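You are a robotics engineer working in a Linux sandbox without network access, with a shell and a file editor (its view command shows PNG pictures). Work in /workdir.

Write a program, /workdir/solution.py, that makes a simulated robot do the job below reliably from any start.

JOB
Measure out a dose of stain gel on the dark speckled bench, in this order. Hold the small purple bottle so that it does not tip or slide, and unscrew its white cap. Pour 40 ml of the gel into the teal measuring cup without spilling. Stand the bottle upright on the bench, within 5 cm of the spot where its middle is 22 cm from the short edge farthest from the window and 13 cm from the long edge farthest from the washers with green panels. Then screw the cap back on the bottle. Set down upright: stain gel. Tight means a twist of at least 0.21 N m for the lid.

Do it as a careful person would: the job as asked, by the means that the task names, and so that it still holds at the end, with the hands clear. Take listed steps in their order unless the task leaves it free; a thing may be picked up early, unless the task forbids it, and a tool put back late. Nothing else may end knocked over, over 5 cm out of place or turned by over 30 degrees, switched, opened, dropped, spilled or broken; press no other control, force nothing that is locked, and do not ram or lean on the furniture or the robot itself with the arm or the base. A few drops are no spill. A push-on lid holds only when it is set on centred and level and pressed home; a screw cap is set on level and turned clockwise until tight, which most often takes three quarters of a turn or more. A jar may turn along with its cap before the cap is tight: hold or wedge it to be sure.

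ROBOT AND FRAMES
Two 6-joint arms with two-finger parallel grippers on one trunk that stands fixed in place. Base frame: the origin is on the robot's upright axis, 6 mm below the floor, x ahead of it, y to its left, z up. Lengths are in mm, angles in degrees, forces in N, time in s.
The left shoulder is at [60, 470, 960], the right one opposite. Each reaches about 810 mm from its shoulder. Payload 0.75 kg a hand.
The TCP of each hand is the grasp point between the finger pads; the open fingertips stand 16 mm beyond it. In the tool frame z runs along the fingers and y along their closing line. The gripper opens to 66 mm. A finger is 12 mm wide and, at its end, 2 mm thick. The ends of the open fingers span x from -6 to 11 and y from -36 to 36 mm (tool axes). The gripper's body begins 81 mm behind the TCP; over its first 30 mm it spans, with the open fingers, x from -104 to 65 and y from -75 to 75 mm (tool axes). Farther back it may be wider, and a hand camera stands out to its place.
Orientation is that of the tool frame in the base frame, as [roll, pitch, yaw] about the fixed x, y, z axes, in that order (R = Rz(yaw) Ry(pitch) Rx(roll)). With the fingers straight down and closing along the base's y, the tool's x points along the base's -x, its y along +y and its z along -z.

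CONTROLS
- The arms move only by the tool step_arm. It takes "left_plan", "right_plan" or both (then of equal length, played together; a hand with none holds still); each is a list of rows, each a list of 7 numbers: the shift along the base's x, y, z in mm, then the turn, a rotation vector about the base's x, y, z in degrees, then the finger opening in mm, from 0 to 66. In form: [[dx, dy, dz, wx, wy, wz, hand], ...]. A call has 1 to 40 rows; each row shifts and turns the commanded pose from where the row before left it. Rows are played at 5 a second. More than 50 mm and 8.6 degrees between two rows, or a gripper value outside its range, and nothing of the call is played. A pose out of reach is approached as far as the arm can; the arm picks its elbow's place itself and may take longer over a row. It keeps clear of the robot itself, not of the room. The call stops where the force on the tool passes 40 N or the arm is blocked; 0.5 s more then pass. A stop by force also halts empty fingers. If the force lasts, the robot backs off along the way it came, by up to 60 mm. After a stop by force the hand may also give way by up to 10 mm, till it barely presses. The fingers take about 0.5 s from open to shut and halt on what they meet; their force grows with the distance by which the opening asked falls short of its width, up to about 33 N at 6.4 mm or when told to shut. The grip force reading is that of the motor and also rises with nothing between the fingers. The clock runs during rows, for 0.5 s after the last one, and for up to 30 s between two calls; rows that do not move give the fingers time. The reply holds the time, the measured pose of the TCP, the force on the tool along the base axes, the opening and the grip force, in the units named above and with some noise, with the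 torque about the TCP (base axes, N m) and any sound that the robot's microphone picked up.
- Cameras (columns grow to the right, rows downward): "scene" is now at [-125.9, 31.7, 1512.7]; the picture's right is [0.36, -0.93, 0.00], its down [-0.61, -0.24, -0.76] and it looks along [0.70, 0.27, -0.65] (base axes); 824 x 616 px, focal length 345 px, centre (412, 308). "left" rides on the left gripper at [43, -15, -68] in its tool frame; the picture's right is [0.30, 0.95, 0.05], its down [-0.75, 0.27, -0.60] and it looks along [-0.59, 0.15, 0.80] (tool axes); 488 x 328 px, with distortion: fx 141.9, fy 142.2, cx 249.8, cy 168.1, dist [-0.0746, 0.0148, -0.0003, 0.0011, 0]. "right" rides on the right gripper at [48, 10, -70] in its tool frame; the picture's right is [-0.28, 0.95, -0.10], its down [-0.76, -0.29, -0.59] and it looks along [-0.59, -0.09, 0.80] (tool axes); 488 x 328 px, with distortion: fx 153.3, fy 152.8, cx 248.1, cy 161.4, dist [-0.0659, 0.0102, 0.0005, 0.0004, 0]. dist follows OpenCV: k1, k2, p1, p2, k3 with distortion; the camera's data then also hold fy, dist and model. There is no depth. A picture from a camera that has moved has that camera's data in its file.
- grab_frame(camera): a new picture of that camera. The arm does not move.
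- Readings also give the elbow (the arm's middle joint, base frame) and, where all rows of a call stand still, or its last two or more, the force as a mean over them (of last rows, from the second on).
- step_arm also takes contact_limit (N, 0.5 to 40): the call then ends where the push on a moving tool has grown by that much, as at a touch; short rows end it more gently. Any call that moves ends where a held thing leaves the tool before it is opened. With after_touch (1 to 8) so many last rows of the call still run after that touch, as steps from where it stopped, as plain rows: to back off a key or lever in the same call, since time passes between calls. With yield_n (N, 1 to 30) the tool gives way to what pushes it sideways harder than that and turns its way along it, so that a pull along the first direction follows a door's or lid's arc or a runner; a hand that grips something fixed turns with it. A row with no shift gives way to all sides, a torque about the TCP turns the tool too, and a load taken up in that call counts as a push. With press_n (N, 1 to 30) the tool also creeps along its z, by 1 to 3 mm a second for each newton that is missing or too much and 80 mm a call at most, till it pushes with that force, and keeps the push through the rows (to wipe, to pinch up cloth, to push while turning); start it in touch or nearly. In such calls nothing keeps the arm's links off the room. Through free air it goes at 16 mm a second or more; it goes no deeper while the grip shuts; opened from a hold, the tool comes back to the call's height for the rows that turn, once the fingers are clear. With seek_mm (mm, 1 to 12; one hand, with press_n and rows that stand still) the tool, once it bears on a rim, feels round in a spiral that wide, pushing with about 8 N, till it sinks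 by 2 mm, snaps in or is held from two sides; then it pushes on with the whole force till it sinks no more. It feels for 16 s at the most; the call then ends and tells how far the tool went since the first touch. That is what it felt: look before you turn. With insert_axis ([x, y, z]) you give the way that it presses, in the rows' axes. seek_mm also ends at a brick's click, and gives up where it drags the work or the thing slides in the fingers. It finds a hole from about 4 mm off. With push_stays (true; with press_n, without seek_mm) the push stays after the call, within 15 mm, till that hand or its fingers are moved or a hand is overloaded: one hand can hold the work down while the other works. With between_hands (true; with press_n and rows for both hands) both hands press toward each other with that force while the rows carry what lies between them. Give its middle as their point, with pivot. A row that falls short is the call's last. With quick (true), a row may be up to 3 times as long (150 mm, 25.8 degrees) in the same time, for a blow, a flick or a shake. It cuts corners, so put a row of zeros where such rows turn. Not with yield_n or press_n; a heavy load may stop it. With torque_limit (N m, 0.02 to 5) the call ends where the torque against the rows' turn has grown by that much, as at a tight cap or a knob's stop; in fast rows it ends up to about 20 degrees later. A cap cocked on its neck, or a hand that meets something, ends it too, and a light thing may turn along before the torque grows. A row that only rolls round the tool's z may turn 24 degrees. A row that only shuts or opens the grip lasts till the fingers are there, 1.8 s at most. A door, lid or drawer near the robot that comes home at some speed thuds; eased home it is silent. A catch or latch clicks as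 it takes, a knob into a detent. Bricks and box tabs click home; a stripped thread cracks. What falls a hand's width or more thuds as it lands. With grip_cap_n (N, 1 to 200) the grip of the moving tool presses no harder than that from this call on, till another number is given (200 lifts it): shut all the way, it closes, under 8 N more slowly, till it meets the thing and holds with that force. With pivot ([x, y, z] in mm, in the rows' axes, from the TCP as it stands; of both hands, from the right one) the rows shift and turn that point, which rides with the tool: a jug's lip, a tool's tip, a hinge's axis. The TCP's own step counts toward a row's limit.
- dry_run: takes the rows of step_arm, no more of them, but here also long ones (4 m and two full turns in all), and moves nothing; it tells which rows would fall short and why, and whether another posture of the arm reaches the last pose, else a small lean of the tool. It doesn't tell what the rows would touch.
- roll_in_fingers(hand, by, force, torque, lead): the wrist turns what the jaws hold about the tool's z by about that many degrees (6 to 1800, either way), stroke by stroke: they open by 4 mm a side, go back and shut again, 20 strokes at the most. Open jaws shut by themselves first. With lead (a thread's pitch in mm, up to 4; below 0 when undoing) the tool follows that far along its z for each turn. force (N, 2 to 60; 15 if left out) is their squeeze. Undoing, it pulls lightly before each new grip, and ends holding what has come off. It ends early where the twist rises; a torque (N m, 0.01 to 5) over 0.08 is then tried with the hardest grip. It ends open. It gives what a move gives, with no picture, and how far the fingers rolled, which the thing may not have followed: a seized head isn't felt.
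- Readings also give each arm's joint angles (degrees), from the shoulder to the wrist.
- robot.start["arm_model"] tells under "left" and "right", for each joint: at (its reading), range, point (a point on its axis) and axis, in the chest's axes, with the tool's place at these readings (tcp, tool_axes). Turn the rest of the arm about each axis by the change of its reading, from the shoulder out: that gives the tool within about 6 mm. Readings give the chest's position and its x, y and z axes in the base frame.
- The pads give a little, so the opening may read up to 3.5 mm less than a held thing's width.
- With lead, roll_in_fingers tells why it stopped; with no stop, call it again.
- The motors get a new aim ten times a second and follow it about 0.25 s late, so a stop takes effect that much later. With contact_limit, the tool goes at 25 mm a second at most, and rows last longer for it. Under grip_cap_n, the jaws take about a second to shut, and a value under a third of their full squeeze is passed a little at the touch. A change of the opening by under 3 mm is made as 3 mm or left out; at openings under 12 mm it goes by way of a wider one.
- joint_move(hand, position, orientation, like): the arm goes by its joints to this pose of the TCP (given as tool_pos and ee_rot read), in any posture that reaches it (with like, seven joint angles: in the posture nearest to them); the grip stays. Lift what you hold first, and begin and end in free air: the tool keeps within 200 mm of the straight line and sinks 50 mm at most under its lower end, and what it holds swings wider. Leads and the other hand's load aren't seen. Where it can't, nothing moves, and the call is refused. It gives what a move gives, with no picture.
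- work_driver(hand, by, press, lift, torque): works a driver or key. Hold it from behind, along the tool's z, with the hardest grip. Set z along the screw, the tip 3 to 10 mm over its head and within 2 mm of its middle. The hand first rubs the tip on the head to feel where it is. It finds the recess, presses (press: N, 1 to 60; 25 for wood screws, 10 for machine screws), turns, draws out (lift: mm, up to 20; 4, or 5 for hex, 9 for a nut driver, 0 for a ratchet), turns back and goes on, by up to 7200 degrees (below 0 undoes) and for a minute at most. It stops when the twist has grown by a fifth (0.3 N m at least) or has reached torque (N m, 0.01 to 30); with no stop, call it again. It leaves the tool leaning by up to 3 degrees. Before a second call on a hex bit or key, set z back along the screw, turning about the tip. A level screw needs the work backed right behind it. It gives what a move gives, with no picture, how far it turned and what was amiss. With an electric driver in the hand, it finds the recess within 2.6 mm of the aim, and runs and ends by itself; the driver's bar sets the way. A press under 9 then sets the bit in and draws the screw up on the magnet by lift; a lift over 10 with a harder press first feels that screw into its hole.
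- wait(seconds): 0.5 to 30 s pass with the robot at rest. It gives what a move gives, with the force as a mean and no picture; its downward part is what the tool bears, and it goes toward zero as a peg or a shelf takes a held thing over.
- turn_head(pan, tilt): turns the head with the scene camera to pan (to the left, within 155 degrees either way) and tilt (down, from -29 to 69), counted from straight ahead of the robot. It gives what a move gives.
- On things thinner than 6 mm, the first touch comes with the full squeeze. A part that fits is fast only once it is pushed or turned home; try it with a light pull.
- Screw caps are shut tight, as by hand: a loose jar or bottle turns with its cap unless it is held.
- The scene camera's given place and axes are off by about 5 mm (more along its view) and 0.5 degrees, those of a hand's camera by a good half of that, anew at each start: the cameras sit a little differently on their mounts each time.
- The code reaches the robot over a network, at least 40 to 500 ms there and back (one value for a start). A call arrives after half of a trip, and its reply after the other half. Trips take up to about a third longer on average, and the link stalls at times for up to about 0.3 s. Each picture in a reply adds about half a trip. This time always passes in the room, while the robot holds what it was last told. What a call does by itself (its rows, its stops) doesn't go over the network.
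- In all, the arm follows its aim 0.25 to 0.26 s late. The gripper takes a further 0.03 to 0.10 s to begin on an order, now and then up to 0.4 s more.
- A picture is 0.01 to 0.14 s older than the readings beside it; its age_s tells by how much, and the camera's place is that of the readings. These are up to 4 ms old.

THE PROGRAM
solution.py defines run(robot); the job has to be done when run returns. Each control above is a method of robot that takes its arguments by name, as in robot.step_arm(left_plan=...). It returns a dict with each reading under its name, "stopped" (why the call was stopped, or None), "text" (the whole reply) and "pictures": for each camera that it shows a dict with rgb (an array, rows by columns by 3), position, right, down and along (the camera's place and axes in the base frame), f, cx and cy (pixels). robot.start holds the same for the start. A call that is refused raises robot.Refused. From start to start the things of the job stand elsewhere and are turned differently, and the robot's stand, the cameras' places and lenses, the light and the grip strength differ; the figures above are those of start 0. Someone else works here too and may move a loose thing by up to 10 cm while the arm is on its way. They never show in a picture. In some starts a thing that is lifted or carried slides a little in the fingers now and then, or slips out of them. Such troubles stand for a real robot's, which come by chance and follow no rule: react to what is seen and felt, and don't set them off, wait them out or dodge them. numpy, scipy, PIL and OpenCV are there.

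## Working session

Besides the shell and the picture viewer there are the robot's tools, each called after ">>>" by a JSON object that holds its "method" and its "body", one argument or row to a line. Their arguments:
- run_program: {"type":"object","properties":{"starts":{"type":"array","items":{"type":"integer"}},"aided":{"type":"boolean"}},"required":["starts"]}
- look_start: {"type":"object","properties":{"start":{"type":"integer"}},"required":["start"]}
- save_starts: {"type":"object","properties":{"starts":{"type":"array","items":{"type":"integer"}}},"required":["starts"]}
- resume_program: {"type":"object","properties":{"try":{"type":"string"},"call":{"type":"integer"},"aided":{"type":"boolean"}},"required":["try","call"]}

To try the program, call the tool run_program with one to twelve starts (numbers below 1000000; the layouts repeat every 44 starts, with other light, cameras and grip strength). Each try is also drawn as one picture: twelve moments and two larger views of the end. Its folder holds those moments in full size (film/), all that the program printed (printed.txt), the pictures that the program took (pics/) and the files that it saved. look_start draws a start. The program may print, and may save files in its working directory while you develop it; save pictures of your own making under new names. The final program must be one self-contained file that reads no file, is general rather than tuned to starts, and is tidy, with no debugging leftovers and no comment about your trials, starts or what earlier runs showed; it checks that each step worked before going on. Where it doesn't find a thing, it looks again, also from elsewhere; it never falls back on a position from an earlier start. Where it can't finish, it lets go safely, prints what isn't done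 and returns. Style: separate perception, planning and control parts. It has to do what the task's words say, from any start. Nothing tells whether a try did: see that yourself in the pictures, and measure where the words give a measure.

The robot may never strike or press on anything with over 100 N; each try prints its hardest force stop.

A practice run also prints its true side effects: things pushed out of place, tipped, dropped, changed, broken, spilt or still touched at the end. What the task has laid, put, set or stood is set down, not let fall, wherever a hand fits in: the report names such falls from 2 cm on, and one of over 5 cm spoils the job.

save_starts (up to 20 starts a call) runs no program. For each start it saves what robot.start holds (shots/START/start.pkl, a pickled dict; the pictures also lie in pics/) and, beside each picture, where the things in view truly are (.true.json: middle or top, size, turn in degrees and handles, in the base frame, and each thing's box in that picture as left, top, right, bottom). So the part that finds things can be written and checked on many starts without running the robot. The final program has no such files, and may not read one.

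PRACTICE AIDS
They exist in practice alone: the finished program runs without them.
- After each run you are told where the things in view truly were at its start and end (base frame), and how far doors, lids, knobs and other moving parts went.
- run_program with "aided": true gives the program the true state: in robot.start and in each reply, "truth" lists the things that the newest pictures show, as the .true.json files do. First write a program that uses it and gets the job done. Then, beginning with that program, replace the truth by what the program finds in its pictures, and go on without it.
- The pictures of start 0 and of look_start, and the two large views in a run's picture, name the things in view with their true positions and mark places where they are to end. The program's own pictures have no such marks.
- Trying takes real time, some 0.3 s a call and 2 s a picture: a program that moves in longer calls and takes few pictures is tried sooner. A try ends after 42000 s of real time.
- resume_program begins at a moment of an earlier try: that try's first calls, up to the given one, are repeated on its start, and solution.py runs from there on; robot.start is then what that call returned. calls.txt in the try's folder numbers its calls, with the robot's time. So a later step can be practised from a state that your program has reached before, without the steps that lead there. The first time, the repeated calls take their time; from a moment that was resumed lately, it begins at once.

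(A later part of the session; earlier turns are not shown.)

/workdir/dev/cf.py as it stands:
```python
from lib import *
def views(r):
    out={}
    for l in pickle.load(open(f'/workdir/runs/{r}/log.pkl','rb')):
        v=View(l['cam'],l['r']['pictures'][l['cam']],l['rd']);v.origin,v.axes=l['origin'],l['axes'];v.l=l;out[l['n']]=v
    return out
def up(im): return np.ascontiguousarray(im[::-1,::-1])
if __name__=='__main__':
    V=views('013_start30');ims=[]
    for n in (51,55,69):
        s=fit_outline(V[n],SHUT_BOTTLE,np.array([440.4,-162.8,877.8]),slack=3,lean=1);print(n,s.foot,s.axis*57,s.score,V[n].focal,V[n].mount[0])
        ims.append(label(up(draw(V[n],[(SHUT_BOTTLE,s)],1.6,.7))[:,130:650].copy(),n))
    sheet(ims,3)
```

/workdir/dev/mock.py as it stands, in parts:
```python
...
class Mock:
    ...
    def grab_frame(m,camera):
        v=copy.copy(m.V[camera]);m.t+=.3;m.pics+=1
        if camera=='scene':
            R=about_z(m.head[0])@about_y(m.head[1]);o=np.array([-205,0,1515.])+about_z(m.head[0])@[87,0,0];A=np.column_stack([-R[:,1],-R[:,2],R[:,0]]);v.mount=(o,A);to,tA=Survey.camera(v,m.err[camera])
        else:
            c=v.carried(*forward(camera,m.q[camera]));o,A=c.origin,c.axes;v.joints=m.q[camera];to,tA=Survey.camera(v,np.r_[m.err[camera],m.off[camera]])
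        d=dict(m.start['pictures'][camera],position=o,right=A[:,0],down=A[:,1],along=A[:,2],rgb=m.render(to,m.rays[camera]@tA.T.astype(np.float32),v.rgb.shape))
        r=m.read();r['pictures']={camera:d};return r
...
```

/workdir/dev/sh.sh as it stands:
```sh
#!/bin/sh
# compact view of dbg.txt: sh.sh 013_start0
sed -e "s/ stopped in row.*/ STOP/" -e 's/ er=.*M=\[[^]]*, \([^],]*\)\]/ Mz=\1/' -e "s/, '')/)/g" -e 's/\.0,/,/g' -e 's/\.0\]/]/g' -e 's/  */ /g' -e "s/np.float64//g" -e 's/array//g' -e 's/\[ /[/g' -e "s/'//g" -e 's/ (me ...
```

>>> {"method": "run_program", "body": {
  "starts": [15,42,13,8,17,18,19,21,22,24,25,27],
  "aided": true
}}

```text
start 15: the program ran to its end; ended at 480 s after 280 calls; force stops 0; side effects: none; picture: runs/020_start15/film.png
truly, at the start (base frame, mm): stain gel bottle middle [416.0, -34.0, 943.0], turned 163.0 degrees; measuring cup middle [704.0, -182.0, 917.0], turned 140.0 degrees; folding bench top top [1239.0, 189.0, 879.0], turned 1.0 degrees; lid middle [416.0, -34.0, 1000.0], turned 163.0 degrees; dolly peg middle [430.0, 463.0, 890.0], turned 1.0 degrees; dolly peg middle [431.0, 437.0, 890.0], turned 1.0 degrees; dolly peg middle [431.0, 411.0, 890.0], turned 1.0 degrees; dolly peg middle [432.0, 385.0, 890.0], turned 1.0 degrees; dolly peg middle [432.0, 359.0, 890.0], turned 1.0 degrees; peg tray middle [484.0, 412.0, 897.0], turned 1.0 degrees; spray bottle trigger middle [662.0, 516.0, 1105.0], turned to -0.0 degrees (shut 0.0, open 20.0); dolly peg middle [535.0, 465.0, 890.0], turned -179.0 degrees; dolly peg middle [536.0, 439.0, 890.0], turned -179.0 degrees; dolly peg middle [536.0, 413.0, 890.0], turned -179.0 degrees; dolly peg middle [537.0, 387.0, 890.0], turned -179.0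 degrees; dolly peg middle [537.0, 361.0, 890.0], turned -179.0 degrees
truly, at the end (base frame, mm): stain gel bottle middle [552.0, -86.0, 943.0], turned 172.0 degrees; measuring cup middle [704.0, -182.0, 917.0], turned 140.0 degrees; folding bench top top [1239.0, 189.0, 879.0], turned 1.0 degrees; spray bottle trigger middle [662.0, 516.0, 1105.0], turned to -0.0 degrees (shut 0.0, open 20.0); spray bottle middle [691.0, 494.0, 1014.0], turned -37.0 degrees; dolly peg middle [430.0, 463.0, 890.0], turned 1.0 degrees; dolly peg middle [431.0, 437.0, 890.0], turned 1.0 degrees; dolly peg middle [535.0, 465.0, 890.0], turned -179.0 degrees; peg tray middle [484.0, 412.0, 897.0], turned 1.0 degrees; dolly peg middle [536.0, 439.0, 890.0], turned -179.0 degrees; dolly peg middle [431.0, 411.0, 890.0], turned 1.0 degrees; dolly peg middle [536.0, 413.0, 890.0], turned -179.0 degrees; dolly peg middle [432.0, 385.0, 890.0], turned 1.0 degrees; dolly peg middle [537.0, 387.0, 890.0], turned -179.0 degrees; dolly peg middle [432.0, 359.0, 890.0], turned 1.0 degrees; dolly peg middle [537.0, 361.0, 890.0], turned -179.0 degrees
truly, parts that move: spray bottle trigger turns from 0 (shut) to 20 (open) degrees: -0 at the start, -0 to -0 on the way, -0 at the end
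The cup holds about 39 ml.

start 42: the program ran to its end; ended at 572 s after 373 calls; force stops 3, the hardest at 40 N; side effects: none; picture: runs/020_start42/film.png
truly, at the start (base frame, mm): stain gel bottle middle [496.0, -226.0, 943.0], turned -84.0 degrees; measuring cup middle [618.0, -79.0, 916.0], turned 124.0 degrees; folding bench top top [1242.0, 25.0, 879.0], turned -5.0 degrees; lid middle [496.0, -226.0, 999.0], turned -57.0 degrees; dolly peg middle [452.0, 374.0, 890.0], turned -4.0 degrees; dolly peg middle [450.0, 348.0, 890.0], turned -4.0 degrees; dolly peg middle [448.0, 322.0, 890.0], turned -4.0 degrees; dolly peg middle [446.0, 296.0, 890.0], turned -4.0 degrees; dolly peg middle [444.0, 270.0, 890.0], turned -4.0 degrees; peg tray middle [500.0, 318.0, 896.0], turned -4.0 degrees; spray bottle trigger middle [675.0, 402.0, 1104.0], turned to -0.0 degrees (shut 0.0, open 20.0); dolly peg middle [556.0, 366.0, 890.0], turned 176.0 degrees; dolly peg middle [555.0, 340.0, 890.0], turned 176.0 degrees; dolly peg middle [553.0, 315.0, 890.0], turned 176.0 degrees; dolly peg middle [551.0, 289.0, 890.0], turned 176.0 degrees; dolly peg middle [549.0, 263.0, 890.0], turned 176.0 degrees
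truly, at the end (base frame, mm): stain gel bottle middle [522.0, -168.0, 943.0], turned -84.0 degrees; measuring cup middle [618.0, -79.0, 916.0], turned 124.0 degrees; folding bench top top [1242.0, 25.0, 879.0], turned -5.0 degrees; spray bottle trigger middle [675.0, 402.0, 1104.0], turned to -0.0 degrees (shut 0.0, open 20.0); dolly peg middle [452.0, 374.0, 890.0], turned -4.0 degrees; dolly peg middle [450.0, 348.0, 890.0], turned -4.0 degrees; spray bottle middle [710.0, 391.0, 1013.0], turned -19.0 degrees; dolly peg middle [556.0, 366.0, 890.0], turned 176.0 degrees; dolly peg middle [448.0, 322.0, 890.0], turned -4.0 degrees; dolly peg middle [555.0, 340.0, 890.0], turned 176.0 degrees; peg tray middle [500.0, 318.0, 896.0], turned -4.0 degrees; dolly peg middle [446.0, 296.0, 890.0], turned -4.0 degrees; dolly peg middle [553.0, 315.0, 890.0], turned 176.0 degrees; lid middle [522.0, -168.0, 999.0], turned -87.0 degrees; dolly peg middle [551.0, 289.0, 890.0], turned 176.0 degrees; dolly peg middle [444.0, 270.0, 890.0], turned -4.0 degrees
truly, parts that move: spray bottle trigger turns from 0 (shut) to 20 (open) degrees: -0 at the start, -0 to -0 on the way, -0 at the end
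The cup holds about 39 ml.

start 13: the program ran to its end; ended at 467 s after 331 calls; force stops 0; side effects: none; picture: runs/020_start13/film.png
truly, at the start (base frame, mm): stain gel bottle middle [523.0, -114.0, 935.0], turned 164.0 degrees; measuring cup middle [510.0, -202.0, 908.0], turned -99.0 degrees; folding bench top top [1213.0, 143.0, 871.0], turned -1.0 degrees; lid middle [523.0, -114.0, 992.0], turned -120.0 degrees; dolly peg middle [414.0, 474.0, 882.0], turned 1.0 degrees; dolly peg middle [414.0, 500.0, 882.0], turned 1.0 degrees; dolly peg middle [415.0, 448.0, 882.0], turned 1.0 degrees; dolly peg middle [415.0, 422.0, 882.0], turned 1.0 degrees; dolly peg middle [416.0, 396.0, 882.0], turned 1.0 degrees; peg tray middle [467.0, 449.0, 888.0], turned 1.0 degrees; dolly peg middle [519.0, 476.0, 882.0], turned -179.0 degrees; dolly peg middle [519.0, 502.0, 882.0], turned -179.0 degrees; dolly peg middle [520.0, 450.0, 882.0], turned -179.0 degrees; spray bottle trigger middle [654.0, 501.0, 1096.0], turned to -0.0 degrees (shut 0.0, open 20.0); dolly peg middle [520.0, 424.0, 882.0], turned -179.0 degrees; dolly peg middle [521.0, 398.0, 882.0], turned -179.0 degrees
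truly, at the end (base frame, mm): stain gel bottle middle [506.0, -87.0, 935.0], turned 108.0 degrees; measuring cup middle [510.0, -202.0, 908.0], turned -99.0 degrees; folding bench top top [1213.0, 143.0, 871.0], turned -1.0 degrees; spray bottle trigger middle [654.0, 501.0, 1096.0], turned to -0.0 degrees (shut 0.0, open 20.0); spray bottle middle [682.0, 478.0, 1006.0], turned -39.0 degrees; peg tray middle [467.0, 449.0, 888.0], turned 1.0 degrees; dolly peg middle [519.0, 476.0, 882.0], turned -179.0 degrees; dolly peg middle [520.0, 450.0, 882.0], turned -179.0 degrees; dolly peg middle [414.0, 474.0, 882.0], turned 1.0 degrees; dolly peg middle [519.0, 502.0, 882.0], turned -179.0 degrees; dolly peg middle [415.0, 448.0, 882.0], turned 1.0 degrees; dolly peg middle [414.0, 500.0, 882.0], turned 1.0 degrees; dolly peg middle [520.0, 424.0, 882.0], turned -179.0 degrees; dolly peg middle [415.0, 422.0, 882.0], turned 1.0 degrees; dolly peg middle [521.0, 398.0, 882.0], turned -179.0 degrees; dolly peg middle [416.0, 396.0, 882.0], turned 1.0 degrees
truly, parts that move: spray bottle trigger turns from 0 (shut) to 20 (open) degrees: -0 at the start, -0 to -0 on the way, -0 at the end
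The cup holds about 39 ml.

start 8: the program ran to its end; ended at 411 s after 236 calls; force stops 0; side effects: none; picture: runs/020_start8/film.png
truly, at the start (base frame, mm): stain gel bottle middle [331.0, 131.0, 946.0], turned -81.0 degrees; measuring cup middle [640.0, -42.0, 919.0], turned 8.0 degrees; folding bench top top [1139.0, 273.0, 882.0], turned -2.0 degrees; lid middle [331.0, 131.0, 1003.0], turned -30.0 degrees; yellow cleaning cloth middle [367.0, 302.0, 883.0], its own corners [[443.0, 196.0, 883.0], [456.0, 392.0, 883.0], [297.0, 405.0, 883.0], [284.0, 208.0, 883.0]], 100% lying open; detergent pod middle [490.0, 197.0, 895.0], turned 0.0 degrees; detergent pod middle [495.0, 249.0, 895.0], turned -4.0 degrees; detergent pod middle [539.0, 194.0, 895.0], turned 3.0 degrees; pod tub middle [544.0, 223.0, 904.0], turned -1.0 degrees; detergent pod middle [549.0, 245.0, 895.0], turned -3.0 degrees; detergent pod middle [597.0, 198.0, 895.0], turned 2.0 degrees; detergent pod middle [599.0, 250.0, 895.0], turned 3.0 degrees
truly, at the end (base frame, mm): stain gel bottle middle [445.0, 12.0, 946.0], turned -95.0 degrees; measuring cup middle [640.0, -42.0, 919.0], turned 8.0 degrees; folding bench top top [1139.0, 273.0, 882.0], turned -2.0 degrees; lid middle [692.0, 439.0, 1072.0], turned -28.0 degrees; spray bottle middle [599.0, 625.0, 1017.0], turned 20.0 degrees; dolly peg middle [460.0, 475.0, 893.0], turned 149.0 degrees; dolly peg middle [473.0, 498.0, 893.0], turned 149.0 degrees; dolly peg middle [486.0, 520.0, 893.0], turned 149.0 degrees; dolly peg middle [500.0, 542.0, 893.0], turned 149.0 degrees; peg tray middle [441.0, 547.0, 899.0], turned -31.0 degrees; dolly peg middle [513.0, 564.0, 893.0], turned 149.0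 degrees; opened detergent bottle middle [692.0, 439.0, 981.0], turned -28.0 degrees; dolly peg middle [370.0, 530.0, 893.0], turned -31.0 degrees; dolly peg middle [383.0, 552.0, 893.0], turned -31.0 degrees; dolly peg middle [397.0, 574.0, 893.0], turned -31.0 degrees; lid middle [785.0, 465.0, 1072.0], turned -14.0 degrees
truly, parts that move: spray bottle trigger turns from 0 (shut) to 20 (open) degrees: -0 at the start, -0 to -0 on the way, -0 at the end; blank card drawer slides from 0 (shut) to 300 (open) mm: 27.7 at the start, 27.7 to 27.7 on the way, 27.7 at the end
The cup holds about 39 ml.

start 17: the program ran to its end; ended at 464 s after 308 calls; force stops 1, the hardest at 40 N; side effects: none; picture: runs/020_start17/film.png
truly, at the start (base frame, mm): stain gel bottle middle [508.0, -61.0, 948.0], turned -7.0 degrees; measuring cup middle [651.0, 36.0, 922.0], turned -23.0 degrees; folding bench top top [1231.0, 277.0, 884.0], turned 4.0 degrees; dolly peg middle [399.0, 474.0, 895.0], turned 17.0 degrees; lid middle [508.0, -61.0, 1005.0], turned 21.0 degrees; dolly peg middle [407.0, 449.0, 895.0], turned 17.0 degrees; dolly peg middle [415.0, 425.0, 895.0], turned 17.0 degrees; dolly peg middle [422.0, 400.0, 895.0], turned 17.0 degrees; dolly peg middle [430.0, 375.0, 895.0], turned 17.0 degrees; peg tray middle [465.0, 440.0, 902.0], turned 17.0 degrees; dolly peg middle [500.0, 505.0, 895.0], turned -163.0 degrees; dolly peg middle [507.0, 480.0, 895.0], turned -163.0 degrees; dolly peg middle [515.0, 455.0, 895.0], turned -163.0 degrees; spray bottle trigger middle [626.0, 588.0, 1110.0], turned to -0.0 degrees (shut 0.0, open 20.0); dolly peg middle [523.0, 430.0, 895.0], turned -163.0 degrees; dolly peg middle [530.0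, 406.0, 895.0], turned -163.0 degrees
truly, at the end (base frame, mm): stain gel bottle middle [555.0, -47.0, 948.0], turned 53.0 degrees; measuring cup middle [651.0, 36.0, 922.0], turned -23.0 degrees; folding bench top top [1231.0, 277.0, 884.0], turned 4.0 degrees; spray bottle middle [658.0, 569.0, 1019.0], turned -31.0 degrees; dolly peg middle [507.0, 480.0, 895.0], turned -163.0 degrees; dolly peg middle [500.0, 505.0, 895.0], turned -163.0 degrees; peg tray middle [465.0, 440.0, 902.0], turned 17.0 degrees; dolly peg middle [515.0, 455.0, 895.0], turned -163.0 degrees; dolly peg middle [407.0, 449.0, 895.0], turned 17.0 degrees; dolly peg middle [523.0, 430.0, 895.0], turned -163.0 degrees; dolly peg middle [399.0, 474.0, 895.0], turned 17.0 degrees; dolly peg middle [415.0, 425.0, 895.0], turned 17.0 degrees; dolly peg middle [422.0, 400.0, 895.0], turned 17.0 degrees; dolly peg middle [530.0, 406.0, 895.0], turned -163.0 degrees; dolly peg middle [430.0, 375.0, 895.0], turned 17.0 degrees; lid middle [765.0, 402.0, 1075.0], turned 31.0 degrees
truly, parts that move: spray bottle trigger turns from 0 (shut) to 20 (open) degrees: -0 at the start, -0 to -0 on the way, -0 at the end
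The cup holds about 40 ml.

start 18: the program ran to its end; ended at 440 s after 287 calls; force stops 0; side effects: none; picture: runs/020_start18/film.png
truly, at the start (base frame, mm): stain gel bottle middle [553.0, 6.0, 935.0], turned -79.0 degrees; measuring cup middle [654.0, 53.0, 908.0], turned -7.0 degrees; folding bench top top [1179.0, 254.0, 871.0], turned 2.0 degrees; yellow cleaning cloth middle [407.0, 224.0, 872.0], its own corners [[491.0, 124.0, 873.0], [489.0, 320.0, 872.0], [330.0, 321.0, 872.0], [332.0, 124.0, 872.0]], 100% lying open; lid middle [553.0, 6.0, 992.0], turned -36.0 degrees; dolly peg middle [355.0, 407.0, 882.0], turned -15.0 degrees; detergent pod middle [595.0, 147.0, 884.0], turned 17.0 degrees; detergent pod middle [585.0, 198.0, 884.0], turned 13.0 degrees; dolly peg middle [457.0, 379.0, 882.0], turned 165.0 degrees; dolly peg middle [362.0, 432.0, 882.0], turned -15.0 degrees; dolly peg middle [464.0, 404.0, 882.0], turned 165.0 degrees; dolly peg middle [369.0, 457.0, 882.0], turned -15.0 degrees
truly, at the end (base frame, mm): stain gel bottle middle [502.0, -48.0, 935.0], turned -47.0 degrees; measuring cup middle [654.0, 53.0, 908.0], turned -7.0 degrees; folding bench top top [1179.0, 254.0, 871.0], turned 2.0 degrees; lid middle [712.0, 398.0, 1061.0], turned -45.0 degrees; spray bottle middle [623.0, 539.0, 1006.0], turned 4.0 degrees; dolly peg middle [484.0, 479.0, 882.0], turned 165.0 degrees; dolly peg middle [477.0, 454.0, 882.0], turned 165.0 degrees; dolly peg middle [470.0, 429.0, 882.0], turned 165.0 degrees; dolly peg middle [464.0, 404.0, 882.0], turned 165.0 degrees; peg tray middle [420.0, 443.0, 888.0], turned -15.0 degrees; dolly peg middle [457.0, 379.0, 882.0], turned 165.0 degrees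; dolly peg middle [383.0, 507.0, 882.0], turned -15.0 degrees; dolly peg middle [376.0, 482.0, 882.0], turned -15.0 degrees; dolly peg middle [369.0, 457.0, 882.0], turned -15.0 degrees; dolly peg middle [362.0, 432.0, 882.0], turned -15.0 degrees; opened detergent bottle middle [712.0, 398.0, 970.0], turned -45.0 degrees
truly, parts that move: spray bottle trigger turns from 0 (shut) to 20 (open) degrees: -0 at the start, -0 to -0 on the way, -0 at the end; blank card drawer slides from 0 (shut) to 300 (open) mm: 50.1 at the start, 50.1 to 50.1 on the way, 50.1 at the end
The cup holds about 39 ml.

start 19: the program ran to its end; ended at 478 s after 262 calls; force stops 0; side effects: none; picture: runs/020_start19/film.png
truly, at the start (base frame, mm): stain gel bottle middle [425.0, 42.0, 951.0], turned -97.0 degrees; measuring cup middle [603.0, -21.0, 925.0], turned 121.0 degrees; folding bench top top [1187.0, 217.0, 887.0], turned 2.0 degrees; lid middle [425.0, 42.0, 1007.0], turned -97.0 degrees; yellow cleaning cloth middle [415.0, 192.0, 888.0], its own corners [[497.0, 91.0, 889.0], [497.0, 288.0, 888.0], [338.0, 290.0, 888.0], [339.0, 93.0, 888.0]], 100% lying open; dolly peg middle [394.0, 370.0, 898.0], turned -10.0 degrees; dolly peg middle [398.0, 395.0, 898.0], turned -10.0 degrees; detergent pod middle [561.0, 213.0, 900.0], turned 37.0 degrees; detergent pod middle [591.0, 170.0, 900.0], turned 41.0 degrees; dolly peg middle [403.0, 421.0, 898.0], turned -10.0 degrees; dolly peg middle [498.0, 352.0, 898.0], turned 170.0 degrees; peg tray middle [455.0, 412.0, 904.0], turned -10.0 degrees; dolly peg middle [407.0, 447.0, 898.0], turned -10.0 degrees; dolly peg middle [502.0, 378.0, 898.0], turned 170.0 degrees; detergent pod middle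 [604.0, 245.0, 900.0], turned 38.0 degrees
truly, at the end (base frame, mm): stain gel bottle middle [514.0, -84.0, 951.0], turned -87.0 degrees; measuring cup middle [603.0, -21.0, 925.0], turned 121.0 degrees; folding bench top top [1187.0, 217.0, 887.0], turned 2.0 degrees; spray bottle trigger middle [596.0, 526.0, 1112.0], turned to -0.0 degrees (shut 0.0, open 20.0); spray bottle middle [632.0, 520.0, 1022.0], turned -10.0 degrees; lid middle [727.0, 350.0, 1077.0], turned 13.0 degrees; dolly peg middle [515.0, 455.0, 898.0], turned 170.0 degrees; dolly peg middle [511.0, 429.0, 898.0], turned 170.0 degrees; dolly peg middle [411.0, 472.0, 898.0], turned -10.0 degrees; peg tray middle [455.0, 412.0, 904.0], turned -10.0 degrees; dolly peg middle [407.0, 447.0, 898.0], turned -10.0 degrees; dolly peg middle [506.0, 403.0, 898.0], turned 170.0 degrees; dolly peg middle [403.0, 421.0, 898.0], turned -10.0 degrees; dolly peg middle [502.0, 378.0, 898.0], turned 170.0 degrees; dolly peg middle [398.0, 395.0, 898.0], turned -10.0 degrees; dolly peg middle [498.0, 352.0, 898.0], turned 170.0 degrees
truly, parts that move: spray bottle trigger turns from 0 (shut) to 20 (open) degrees: -0 at the start, -0 to -0 on the way, -0 at the end
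The cup holds about 39 ml.

start 21: the program ran to its end; ended at 470 s after 300 calls; force stops 0; side effects: none; picture: runs/020_start21/film.png
truly, at the start (base frame, mm): stain gel bottle middle [491.0, -178.0, 953.0], turned -87.0 degrees; measuring cup middle [604.0, -70.0, 927.0], turned -162.0 degrees; folding bench top top [1200.0, 159.0, 889.0], turned 1.0 degrees; lid middle [491.0, -178.0, 1010.0], turned -87.0 degrees; dolly peg middle [383.0, 423.0, 900.0], turned 31.0 degrees; dolly peg middle [396.0, 401.0, 900.0], turned 31.0 degrees; dolly peg middle [409.0, 379.0, 900.0], turned 31.0 degrees; spray bottle trigger middle [624.0, 476.0, 1114.0], turned to -0.0 degrees (shut 0.0, open 20.0); dolly peg middle [423.0, 356.0, 900.0], turned 31.0 degrees; peg tray middle [454.0, 406.0, 907.0], turned 31.0 degrees; dolly peg middle [472.0, 477.0, 900.0], turned -149.0 degrees; dolly peg middle [436.0, 334.0, 900.0], turned 31.0 degrees; dolly peg middle [486.0, 455.0, 900.0], turned -149.0 degrees; dolly peg middle [499.0, 433.0, 900.0], turned -149.0 degrees; dolly peg middle [513.0, 411.0, 900.0], turned -149.0 degrees; dolly peg middle [526.0, 388.0, 900.0], turned -149.0 degrees
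truly, at the end (base frame, mm): stain gel bottle middle [511.0, -115.0, 953.0], turned -69.0 degrees; measuring cup middle [604.0, -70.0, 927.0], turned -162.0 degrees; folding bench top top [1200.0, 159.0, 889.0], turned 1.0 degrees; spray bottle trigger middle [624.0, 476.0, 1114.0], turned to -0.0 degrees (shut 0.0, open 20.0); spray bottle middle [660.0, 472.0, 1024.0], turned -7.0 degrees; dolly peg middle [472.0, 477.0, 900.0], turned -149.0 degrees; dolly peg middle [486.0, 455.0, 900.0], turned -149.0 degrees; dolly peg middle [499.0, 433.0, 900.0], turned -149.0 degrees; dolly peg middle [513.0, 411.0, 900.0], turned -149.0 degrees; peg tray middle [454.0, 406.0, 907.0], turned 31.0 degrees; dolly peg middle [526.0, 388.0, 900.0], turned -149.0 degrees; dolly peg middle [383.0, 423.0, 900.0], turned 31.0 degrees; dolly peg middle [396.0, 401.0, 900.0], turned 31.0 degrees; dolly peg middle [409.0, 379.0, 900.0], turned 31.0 degrees; dolly peg middle [423.0, 356.0, 900.0], turned 31.0 degrees; lid middle [748.0, 324.0, 1080.0], turned -16.0 degrees
truly, parts that move: spray bottle trigger turns from 0 (shut) to 20 (open) degrees: -0 at the start, -0 to -0 on the way, -0 at the end
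The cup holds about 39 ml.

start 22: the program ran to its end; ended at 513 s after 281 calls; force stops 0; side effects: none; picture: runs/020_start22/film.png
truly, at the start (base frame, mm): stain gel bottle middle [564.0, -50.0, 948.0], turned 142.0 degrees; measuring cup middle [671.0, 82.0, 921.0], turned 170.0 degrees; folding bench top top [1161.0, 287.0, 884.0], turned 7.0 degrees; yellow cleaning cloth middle [394.0, 200.0, 885.0], its own corners [[484.0, 107.0, 885.0], [468.0, 303.0, 885.0], [310.0, 292.0, 885.0], [326.0, 96.0, 885.0]], 100% lying open; lid middle [564.0, -50.0, 1005.0], turned -167.0 degrees; dolly peg middle [405.0, 375.0, 895.0], turned 36.0 degrees; dolly peg middle [390.0, 396.0, 895.0], turned 36.0 degrees; dolly peg middle [374.0, 417.0, 895.0], turned 36.0 degrees; dolly peg middle [359.0, 438.0, 895.0], turned 36.0 degrees; detergent pod middle [574.0, 227.0, 897.0], turned 32.0 degrees; dolly peg middle [343.0, 458.0, 895.0], turned 36.0 degrees; detergent pod middle [600.0, 182.0, 897.0], turned 36.0 degrees
truly, at the end (base frame, mm): stain gel bottle middle [512.0, -61.0, 948.0], turned 128.0 degrees; measuring cup middle [671.0, 82.0, 921.0], turned 170.0 degrees; folding bench top top [1161.0, 287.0, 884.0], turned 7.0 degrees; spray bottle middle [570.0, 539.0, 1019.0], turned -47.0 degrees; lid middle [685.0, 389.0, 1074.0], turned -40.0 degrees; dolly peg middle [474.0, 458.0, 895.0], turned -144.0 degrees; dolly peg middle [459.0, 479.0, 895.0], turned -144.0 degrees; dolly peg middle [490.0, 437.0, 895.0], turned -144.0 degrees; dolly peg middle [443.0, 500.0, 895.0], turned -144.0 degrees; dolly peg middle [428.0, 521.0, 895.0], turned -144.0 degrees; peg tray middle [417.0, 448.0, 901.0], turned 36.0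 degrees; opened detergent bottle middle [685.0, 389.0, 983.0], turned -40.0 degrees; dolly peg middle [390.0, 396.0, 895.0], turned 36.0 degrees; dolly peg middle [374.0, 417.0, 895.0], turned 36.0 degrees; dolly peg middle [405.0, 375.0, 895.0], turned 36.0 degrees; dolly peg middle [359.0, 438.0, 895.0], turned 36.0 degrees
truly, parts that move: spray bottle trigger turns from 0 (shut) to 20 (open) degrees: -0 at the start, -0 to -0 on the way, -0 at the end
The cup holds about 39 ml.

start 24: the program ran to its end; ended at 517 s after 280 calls; force stops 0; side effects: none; picture: runs/020_start24/film.png
truly, at the start (base frame, mm): stain gel bottle middle [481.0, -59.0, 954.0], turned 162.0 degrees; measuring cup middle [610.0, 97.0, 927.0], turned 173.0 degrees; folding bench top top [1160.0, 285.0, 890.0], turned 3.0 degrees; lid middle [481.0, -59.0, 1010.0], turned 162.0 degrees; yellow cleaning cloth middle [389.0, 244.0, 891.0], its own corners [[474.0, 145.0, 891.0], [469.0, 342.0, 891.0], [310.0, 341.0, 891.0], [315.0, 144.0, 891.0]], 100% lying open; detergent pod middle [575.0, 192.0, 903.0], turned 29.0 degrees; detergent pod middle [555.0, 240.0, 903.0], turned 25.0 degrees
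truly, at the end (base frame, mm): stain gel bottle middle [492.0, -25.0, 954.0], turned 165.0 degrees; measuring cup middle [610.0, 97.0, 927.0], turned 173.0 degrees; folding bench top top [1160.0, 285.0, 890.0], turned 3.0 degrees; spray bottle trigger middle [557.0, 572.0, 1115.0], turned to -0.0 degrees (shut 0.0, open 20.0); lid middle [697.0, 431.0, 1080.0], turned 48.0 degrees; spray bottle middle [593.0, 580.0, 1025.0], turned 13.0 degrees; dolly peg middle [449.0, 485.0, 901.0], turned -176.0 degrees; dolly peg middle [447.0, 511.0, 901.0], turned -176.0 degrees; dolly peg middle [445.0, 536.0, 901.0], turned -176.0 degrees; dolly peg middle [443.0, 562.0, 901.0], turned -176.0 degrees; peg tray middle [393.0, 533.0, 907.0], turned 4.0 degrees; dolly peg middle [441.0, 588.0, 901.0], turned -176.0 degrees; opened detergent bottle middle [697.0, 431.0, 989.0], turned 48.0 degrees; dolly peg middle [344.0, 477.0, 901.0], turned 4.0 degrees; dolly peg middle [342.0, 503.0, 901.0], turned 4.0 degrees; dolly peg middle [340.0, 529.0, 901.0], turned 4.0 degrees
truly, parts that move: spray bottle trigger turns from 0 (shut) to 20 (open) degrees: -0 at the start, -0 to -0 on the way, -0 at the end
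The cup holds about 39 ml.

start 25: the program ran to its end; ended at 380 s after 224 calls; force stops 0; side effects: none; picture: runs/020_start25/film.png
truly, at the start (base frame, mm): stain gel bottle middle [406.0, 66.0, 935.0], turned 69.0 degrees; measuring cup middle [581.0, -13.0, 909.0], turned 130.0 degrees; folding bench top top [1181.0, 194.0, 872.0], turned -4.0 degrees; lid middle [406.0, 66.0, 992.0], turned 90.0 degrees; yellow cleaning cloth middle [410.0, 245.0, 872.0], its own corners [[483.0, 137.0, 873.0], [501.0, 333.0, 873.0], [344.0, 350.0, 872.0], [325.0, 154.0, 872.0]], 100% lying open; detergent pod middle [548.0, 199.0, 885.0], turned -26.0 degrees; dolly peg middle [397.0, 422.0, 882.0], turned -15.0 degrees; detergent pod middle [591.0, 175.0, 885.0], turned -23.0 degrees; detergent pod middle [575.0, 244.0, 885.0], turned -30.0 degrees; dolly peg middle [404.0, 447.0, 882.0], turned -15.0 degrees; pod tub middle [608.0, 198.0, 894.0], turned -27.0 degrees; dolly peg middle [498.0, 394.0, 882.0], turned 165.0 degrees
truly, at the end (base frame, mm): stain gel bottle middle [482.0, -36.0, 935.0], turned 63.0 degrees; measuring cup middle [581.0, -13.0, 909.0], turned 130.0 degrees; folding bench top top [1181.0, 194.0, 872.0], turned -4.0 degrees; lid middle [736.0, 372.0, 1062.0], turned -40.0 degrees; spray bottle middle [651.0, 555.0, 1006.0], turned -15.0 degrees; peg tray middle [461.0, 458.0, 889.0], turned -15.0 degrees; dolly peg middle [519.0, 470.0, 882.0], turned 165.0 degrees; dolly peg middle [512.0, 445.0, 882.0], turned 165.0 degrees; dolly peg middle [526.0, 495.0, 882.0], turned 165.0 degrees; dolly peg middle [505.0, 419.0, 882.0], turned 165.0 degrees; dolly peg middle [417.0, 497.0, 882.0], turned -15.0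 degrees; dolly peg middle [411.0, 472.0, 882.0], turned -15.0 degrees; dolly peg middle [498.0, 394.0, 882.0], turned 165.0 degrees; dolly peg middle [424.0, 522.0, 882.0], turned -15.0 degrees; dolly peg middle [404.0, 447.0, 882.0], turned -15.0 degrees; dolly peg middle [397.0, 422.0, 882.0], turned -15.0 degrees
truly, parts that move: spray bottle trigger turns from 0 (shut) to 20 (open) degrees: -0 at the start, -0 to -0 on the way, -0 at the end; blank card drawer slides from 0 (shut) to 300 (open) mm: 41.8 at the start, 41.8 to 41.8 on the way, 41.8 at the end
The cup holds about 40 ml.

start 27: the program ran to its end; ended at 440 s after 259 calls; force stops 0; side effects: none; picture: runs/020_start27/film.png
truly, at the start (base frame, mm): stain gel bottle middle [502.0, 112.0, 938.0], turned 88.0 degrees; measuring cup middle [685.0, -150.0, 912.0], turned -59.0 degrees; folding bench top top [1205.0, -243.0, 874.0], turned -39.0 degrees; lid middle [502.0, 112.0, 995.0], turned 114.0 degrees; yellow cleaning cloth middle [606.0, 246.0, 875.0], its own corners [[603.0, 116.0, 876.0], [732.0, 264.0, 876.0], [613.0, 370.0, 875.0], [484.0, 222.0, 875.0]], 100% lying open
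truly, at the end (base frame, mm): stain gel bottle middle [500.0, -28.0, 938.0], turned 102.0 degrees; measuring cup middle [685.0, -150.0, 912.0], turned -59.0 degrees; folding bench top top [1205.0, -243.0, 874.0], turned -39.0 degrees; dolly peg middle [711.0, 446.0, 885.0], turned -38.0 degrees; dolly peg middle [727.0, 466.0, 885.0], turned -38.0 degrees; dolly peg middle [743.0, 487.0, 885.0], turned -38.0 degrees; yellow cleaning cloth middle [606.0, 246.0, 875.0], its own corners [[603.0, 116.0, 876.0], [732.0, 264.0, 876.0], [613.0, 370.0, 875.0], [484.0, 222.0, 875.0]], 100% lying open; dolly peg middle [759.0, 507.0, 885.0], turned -38.0 degrees; peg tray middle [768.0, 434.0, 892.0], turned -38.0 degrees
truly, parts that move: blank card drawer slides from 0 (shut) to 300 (open) mm: 32.1 at the start, 32.1 to 32.1 on the way, 32.1 at the end
The cup holds about 39 ml.
```

```bash
cd /workdir/dev; python sum.py 020; cd ..; for s in 42 17; do sh dev/sh.sh 020_start$s | grep -B3 -A1 STOP | grep -v "track\|find_upright" | sed -e 's/\([0-9][0-9]\)\.[0-9]\([] ]\)/\1\2/g' -e 's/ \[stops.*//' | cut -c1-110; done; for s in 15 42 13 8 17 18 19 21 22 24 25 27; do sh dev/sh.sh 020_start$s | grep "look.*sta.*lid" | tail -1 | cut -c1-90; done
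```

```text
13 goal36 cup0 lid60 grasp 4 aside 1 aloft 0 pulls 1 seat 1 2 ml 0 10 32 37 38 39 tw 35 53 61 68 283deg
15 goal14 cup0 lid60 grasp 3 aside 1 aloft 0 pulls 2 seat 1 2 ml 0 14 29 37 38 39 tw 42 62 71 76 343deg
17 goal18 cup0 lid60 grasp 4 aside 2 aloft 0 pulls 2 seat 1 5 ml 0 6 27 40 tw 17 13 41 50 255deg
18 goal11 cup0 lid59 grasp 4 aside 1 aloft 0 pulls 1 seat 1 1 ml 0 0 22 32 38 39 tw 10 16 35 41 281deg
19 goal8 cup0 lid60 grasp 3 aside 1 aloft 0 pulls 2 seat 1 1 ml 0 9 28 38 38 39 tw 40 44 73 76 308deg
21 goal16 cup0 lid60 grasp 4 aside 1 aloft 0 pulls 2 seat 1 4 ml 0 9 21 36 39 tw 29 32 72 57 272deg
22 goal8 cup0 lid59 grasp 3 aside 1 aloft 0 pulls 1 seat 1 1 ml 0 12 30 38 38 39 tw 24 47 52 55 484deg
24 goal6 cup0 lid59 grasp 3 aside 1 aloft 0 pulls 2 seat 1 2 ml 0 21 32 36 37 38 38 39 tw 21 41 48 47 365deg
25 goal8 cup0 lid60 grasp 3 aside 1 aloft 0 pulls 1 seat 1 2 ml 0 7 26 40 tw 35 31 71 75 292deg
27 goal7 cup0 lid60 grasp 3 aside 1 aloft 0 pulls 1 seat 1 2 ml 0 0 25 36 37 37 39 tw 36 35 79 67 292deg
42 goal25 cup0 lid56 grasp 4 aside 1 aloft 0 pulls 1 seat 1 2 ml 0 0 21 35 37 38 39 tw 45 69 75 82 313deg
8 goal16 cup0 lid59 grasp 3 aside 1 aloft 0 pulls 1 seat 1 2 ml 0 13 29 37 39 tw 41 43 82 76 291deg
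> stroke 25.15 
 #274 step1 l p=[524 -168 1011] e=[-0.2 0 0.5] Mz=-0.12 w=23 q=[-50 63 32 65 -12 -69] 
 #275 step2 l p=[524 -168 1014] e=[-0.1 0 3.3] Mz=0.18 w=45 q=[-50 63 32 64 -12 -68] 
 #276 step12 l p=[524 -169 1008] e=[2.4 -1.2 1.6] Mz=0.11 w=45 q=[-53 62 35 -6 -5 2] STOP
 #277 step2 l p=[524 -169 1007] e=[-0.9 0.7 24] Mz=0.04 w=22 q=[-53 62 35 -2 -5 -2]
--
> stroke 25.69 
 #285 step1 l p=[521 -167 1008] e=[-0.1 -0.1 -1 ] Mz=0.32 w=22 q=[-50 63 34 64 -13 -69]
 #286 step2 l p=[521 -167 1008] e=[-0.8 -0.1 -1.3] Mz=-0.23 w=46 q=[-50 62 34 62 -13 -68]
 #287 step13 l p=[519 -169 994] e=[-1.9 -2.6 -12] Mz=0.08 w=46 q=[-54 62 38 -8 -7 4] STOP
 #288 step7 l p=[523 -165 1019] e=[1.9 2 12] Mz=-0.42 w=46 q=[-58 64 29 -77 -18 72]
--
> stroke 24.83 
 #350 step1 l p=[522 -167 1008] e=[0.5 -0.1 0.7] Mz=-0.11 w=21 q=[-50 63 34 55 -13 -60]
 #351 step2 l p=[522 -168 1013] e=[-0.3 -0.6 4.9] Mz=0.39 w=45 q=[-50 63 33 55 -13 -61]
 #352 step11 l p=[519 -171 999 ] e=[-1.2 -4.9 -8.2] Mz=0.04 w=45 q=[-54 62 36 -5 -7 -0] STOP
 #353 step7 l p=[523 -163 1020] e=[2.4 3 13] Mz=-0.4 w=45 q=[-58 63 30 -76 -18 72]
 #123 step5 l p=[503 -64 964] e=[0.7 -0.6 -12] Mz=-0.29 w=42 q=[-37 47 67 76 -39 -68] 
 #124 look left (sta,[509,-63,969],-7,1) (lid,[476,-476,1209],-131,8)
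 #125 step6 l p=[504 -64 1023] e=[0.4 0.4 -20] Mz=-0.03 w=18 q=[-37 42 64 85 -38 -79] STOP
 #126 look left (sta,[510,-68,954],-7,0) (lid,[476,-476,1209],-131,8)
--
 #133 step2 l p=[388 -51 1015] e=[-1.2 1.5 63] Mz=-0.04 w=18 q=[-56 24 103 -6 -31 2] 
 #134 step2 l p=[388 -52 1015] e=[-1.3 1.2 67] Mz=0.03 w=18 q=[-56 24 103 -6 -32 2] 
 #135 step2 l p=[388 -52 1015 ] e=[-1 0.9 70] Mz=0.03 w=18 q=[-56 25 103 -6 -32 2] 
 #136 step2 l p=[388 -53 1014] e=[-1.4 0.2 74] Mz=-0.01 w=18 q=[-56 25 103 -6 -33 1] STOP
 #137 step2 l p=[388 -53 1014] e=[-0.6 0.8 19] Mz=0.06 w=18 q=[-56 25 103 -6 -34 1]
 #210 look left (sta,[553,-86,943],174,0) (lid,[553,-87,1003],118,0)
 #373 look scene (sta,[522,-168,943],-84,0) (lid,[522,-168,999],-87,0)
 #240 look left (sta,[507,-89,935],111,1) (lid,[506,-89,995],111,1)
 #190 look left (sta,[444,17,946],-91,1) (lid,[444,17,1005],180,1)
 #257 look right (sta,[554,-47,949],54,1) (lid,[554,-47,1008],-41,0)
 #234 look right (sta,[501,-49,935],-47,0) (lid,[501,-49,994],-127,1)
 #208 look left (sta,[512,-83,951],-86,1) (lid,[511,-84,1011],-158,1)
 #247 look left (sta,[509,-113,954],-62,1) (lid,[508,-112,1013],-112,2)
 #214 look right (sta,[512,-61,948],128,0) (lid,[512,-62,1007],116,0)
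 #226 look right (sta,[493,-29,954],167,1) (lid,[492,-30,1013],131,1)
 #180 look left (sta,[481,-35,936],64,1) (lid,[481,-35,995],-53,1)
 #213 look left (sta,[501,-29,938],103,1) (lid,[500,-29,998],-24,1)
```

```bash
cd /workdir; sh dev/sh.sh 020_start17 | sed -n '/#120 /,/#150 /p' | sed -e 's/\([0-9][0-9]\)\.[0-9]\([] ]\)/\1\2/g' -e 's/ \[stops.*//' -e 's/ q=\[[^]]*\]//' -e 's/ (lid.*//' | cut -c1-100 | paste - -; grep "#125 " runs/020_start17/dbg.txt | cut -c200-420; sh dev/sh.sh 020_start13 | grep -B2 "> tighten"
```

```text
 #120 step2 l p=[503 -63 944] e=[2.2 0.1 -0.5] Mz=-0.05 w=42 	 #121 look left (sta,[507,-62,949],-7,0)
> track S([501 -64 882] [0.1 1.2] 0.35) 	> close_on_bottle True 
> hold_bottle None T335	 #122 look scene (sta,[507,-62,949],-7,0)
> find_upright S([611 250 885] [0 -0] 0.36) 	> has_changed False 
 #123 step5 l p=[503 -64 964] e=[0.7 -0.6 -12] Mz=-0.29 w=42 	 #124 look left (sta,[509,-63,969],-7,1)
> track S([501 -63 905] [1.4 -0.9] 0.46) 	 #125 step6 l p=[504 -64 1023] e=[0.4 0.4 -20] Mz=-0.03 w=18 STOP
 #126 look left (sta,[510,-68,954],-7,0)	> track S([503 -64 962] [-0.7 -0.9] 0.11) 
 #127 step12 l p=[389 -52 1050] e=[-0.4 1.1 6.5] Mz=0.04 w=18 	> swing_bottle None T369
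 #128 step12 l p=[389 -54 1016] e=[-0.8 -0.7 60 ] Mz=0.06 w=18 	 #129 step8 l p=[388 -53 1016] e=[-1.4 0.4 60 ] Mz=-0.06 w=18 
 #130 step8 l p=[388 -53 1016] e=[-1.7 0.1 60 ] Mz=0.16 w=18 	 #131 step9 l p=[388 -52 1016 ] e=[-1.6 0.6 59] Mz=-0.08 w=18 
 #132 step9 l p=[388 -51 1016] e=[-1.5 2 60 ] Mz=-0.1 w=18 	 #133 step2 l p=[388 -51 1015] e=[-1.2 1.5 63] Mz=-0.04 w=18 
 #134 step2 l p=[388 -52 1015] e=[-1.3 1.2 67] Mz=0.03 w=18 	 #135 step2 l p=[388 -52 1015 ] e=[-1 0.9 70] Mz=0.03 w=18 
 #136 step2 l p=[388 -53 1014] e=[-1.4 0.2 74] Mz=-0.01 w=18 STOP	 #137 step2 l p=[388 -53 1014] e=[-0.6 0.8 19] Mz=0.06 w=18
 #138 step2 l p=[388 -53 1014] e=[-0.5 0.9 23] Mz=0.03 w=18	 #139 step2 l p=[388 -53 1014] e=[-0.4 1.2 27] Mz=0.0 w=18
 #140 step2 l p=[388 -53 1014] e=[-0.3 1 31] Mz=0.07 w=18	 #141 step2 l p=[388 -53 1014 ] e=[-0.2 0.5 35 ] Mz=-0.01 w=18
 #142 step2 l p=[389 -53 1013] e=[-0 0.3 39 ] Mz=0.01 w=18	 #143 step2 l p=[388 -53 1014] e=[-0.4 -0 0.3] Mz=0.01 w=18
 #144 step2 l p=[388 -53 1015] e=[-0.4 0 1.4] Mz=-0.08 w=66	> lower_bottle [393 -63 955] 
> put_aside None T432	 #145 step1 l p=[389 -53 1014] e=[0.5 0.3 -0.4] Mz=-0.05 w=66
 #146 step2 l p=[389 -53 1014] e=[0.5 0.3 -0.5] Mz=-0.04 w=66	 #147 step6 l p=[359 -7.3 1037] e=[0.2 -0.1 13] Mz=0.02 w=66
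 #148 step2 l p=[358 -4.8 1079] e=[-1.4 2.4 9.4] Mz=-0.02 w=66	 #149 step1 l p=[357 -7.3 1111] e=[-1.7 -0.1 11] Mz=0.1 w=66
 #150 step17 l p=[472 467 1211] e=[-3.1 -3 15] Mz=0.01 w=66	
eft hand): the held thing left the tool; the commanded pose is now the measured one ['stopped in row 5 (left hand): the held thing left the tool; the commanded pose is now the measured one']
 #315 step1 l p=[495.1 -93.7 1010.8] e=[-0.1 0 0.1] Mz=-0.16 w=20.6 q=[-38 55 48 79 -55 -71] 
 #316 step2 l p=[494.1 -94.4 1011.9] e=[-1 -0.7 1.2] Mz=-0.21 w=45.6 q=[-38 55 48 78 -54 -70] 
> tighten None T3465
```

```bash
cd /workdir; cat > solution.py <<'E'
def run(robot):
    for cam in ("left","right"):
        r=robot.grab_frame(camera=cam)
        print([(t['name'],t['centre'],t['yaw']) for t in r['truth'] if t['name'] in('stain gel bottle','lid') and t['size'][0]<50])
E
sed -n '314,318p' runs/020_start13/calls.txt | cut -c1-80;  grep -n "def find_clutter" -A22 src/1_perception.py
```

```text
314 444.0 s step_arm
315 444.8 s step_arm
316 445.9 s step_arm
317 447.7 s step_arm
318 448.9 s step_arm
432:def find_clutter(view, corner, room, cup):
433-    """Points on the bench under the teal tub, which stands close to the work."""
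434-    cells = corner + lattice(np.array([330.0, 330.0, 0.0]), [300, 300, 0], 15.0) @ room.T
435-    tops = cells + 40 * UP
436-    sight = unit(tops - view.origin)
437-    past_cup = norm(np.cross(sight, cup + CUP_RIM / 2 * UP - view.origin)) > 55
438-    return cells[past_cup & (teal(sample(view.smooth, view.project(tops))) > 0.6)]
439-
440-
441-def gel_level(view, cup):
442-    """Height at which the gel, or the bare floor, meets the cup's far wall."""
443-    far = unit(flat(cup.foot - view.origin))
444-    angles, heights = np.radians(np.arange(-32, 33, 2)), np.arange(-4.0, 50.0, 0.2)
445-    outward = np.outer(np.cos(angles), far) + np.outer(np.sin(angles), np.cross(UP, far))
446-    radii = CUP_WALL.radius(heights) - CUP_THICKNESS
447-    wall = cup.foot + heights[:, None, None] * cup.axis + radii[:, None, None] * outward
448-    mouth = cup.foot + CUP_RIM * cup.axis
449-    entry = view.origin + (wall - view.origin) * (mouth[2] - view.origin[2]) / (wall[..., 2:] - view.origin[2])
450-    visible = norm(entry - mouth) < CUP_WALL.radius(CUP_RIM) - CUP_THICKNESS - 1.5
451-    colours = sample(view.rgb.astype(np.float32), view.project(wall))
452-    slopes = np.ma.array(gaussian_filter1d(colours, 4, axis=0, order=1), mask=np.dstack([~visible] * 3))
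453-    change = norm(np.ma.median(slopes, axis=1).filled(0.0)) * (visible.sum(1) > 8)
454-    peaks = (change >= np.roll(change, 1)) & (change > np.roll(change, -1)) & (np.roll(change, 2) > 0)
```

>>> {"method": "resume_program", "body": {
  "try": "020_start13",
  "call": 316,
  "aided": true
}}

```text
start 13: the program ran to its end; ended at 446 s after 2 calls; force stops 0; side effects: stain bottle is still touched; picture: runs/021_start13/film.png
truly, at the start (base frame, mm): stain gel bottle middle [523.0, -114.0, 935.0], turned 164.0 degrees; measuring cup middle [510.0, -202.0, 908.0], turned -99.0 degrees; folding bench top top [1213.0, 143.0, 871.0], turned -1.0 degrees; lid middle [523.0, -114.0, 992.0], turned -120.0 degrees; dolly peg middle [414.0, 474.0, 882.0], turned 1.0 degrees; dolly peg middle [414.0, 500.0, 882.0], turned 1.0 degrees; dolly peg middle [415.0, 448.0, 882.0], turned 1.0 degrees; dolly peg middle [415.0, 422.0, 882.0], turned 1.0 degrees; dolly peg middle [416.0, 396.0, 882.0], turned 1.0 degrees; peg tray middle [467.0, 449.0, 888.0], turned 1.0 degrees; dolly peg middle [519.0, 476.0, 882.0], turned -179.0 degrees; dolly peg middle [519.0, 502.0, 882.0], turned -179.0 degrees; dolly peg middle [520.0, 450.0, 882.0], turned -179.0 degrees; spray bottle trigger middle [654.0, 501.0, 1096.0], turned to -0.0 degrees (shut 0.0, open 20.0); dolly peg middle [520.0, 424.0, 882.0], turned -179.0 degrees; dolly peg middle [521.0, 398.0, 882.0], turned -179.0 degrees
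truly, at the end (base frame, mm): stain gel bottle middle [504.0, -85.0, 950.0], turned 109.0 degrees; measuring cup middle [510.0, -202.0, 908.0], turned -99.0 degrees; folding bench top top [1213.0, 143.0, 871.0], turned -1.0 degrees; lid middle [503.0, -85.0, 1006.0], turned -162.0 degrees; yellow cleaning cloth middle [440.0, 159.0, 872.0], its own corners [[518.0, 54.0, 872.0], [528.0, 250.0, 872.0], [369.0, 261.0, 872.0], [359.0, 64.0, 872.0]], 100% lying open; pod tub middle [626.0, 194.0, 893.0], turned 7.0 degrees; detergent pod middle [676.0, 228.0, 884.0], turned 10.0 degrees; sponge middle [833.0, 90.0, 887.0]
truly, parts that move: spray bottle trigger turns from 0 (shut) to 20 (open) degrees: -0 at the start, -0 to -0 on the way, -0 at the end
[('stain gel bottle', [504.0, -85.0, 950.0], 109.0), ('lid', [503.0, -85.0, 1006.0], -162.0)]
[('stain gel bottle', [504.0, -85.0, 950.0], 109.0), ('lid', [503.0, -85.0, 1006.0], -162.0)]
```

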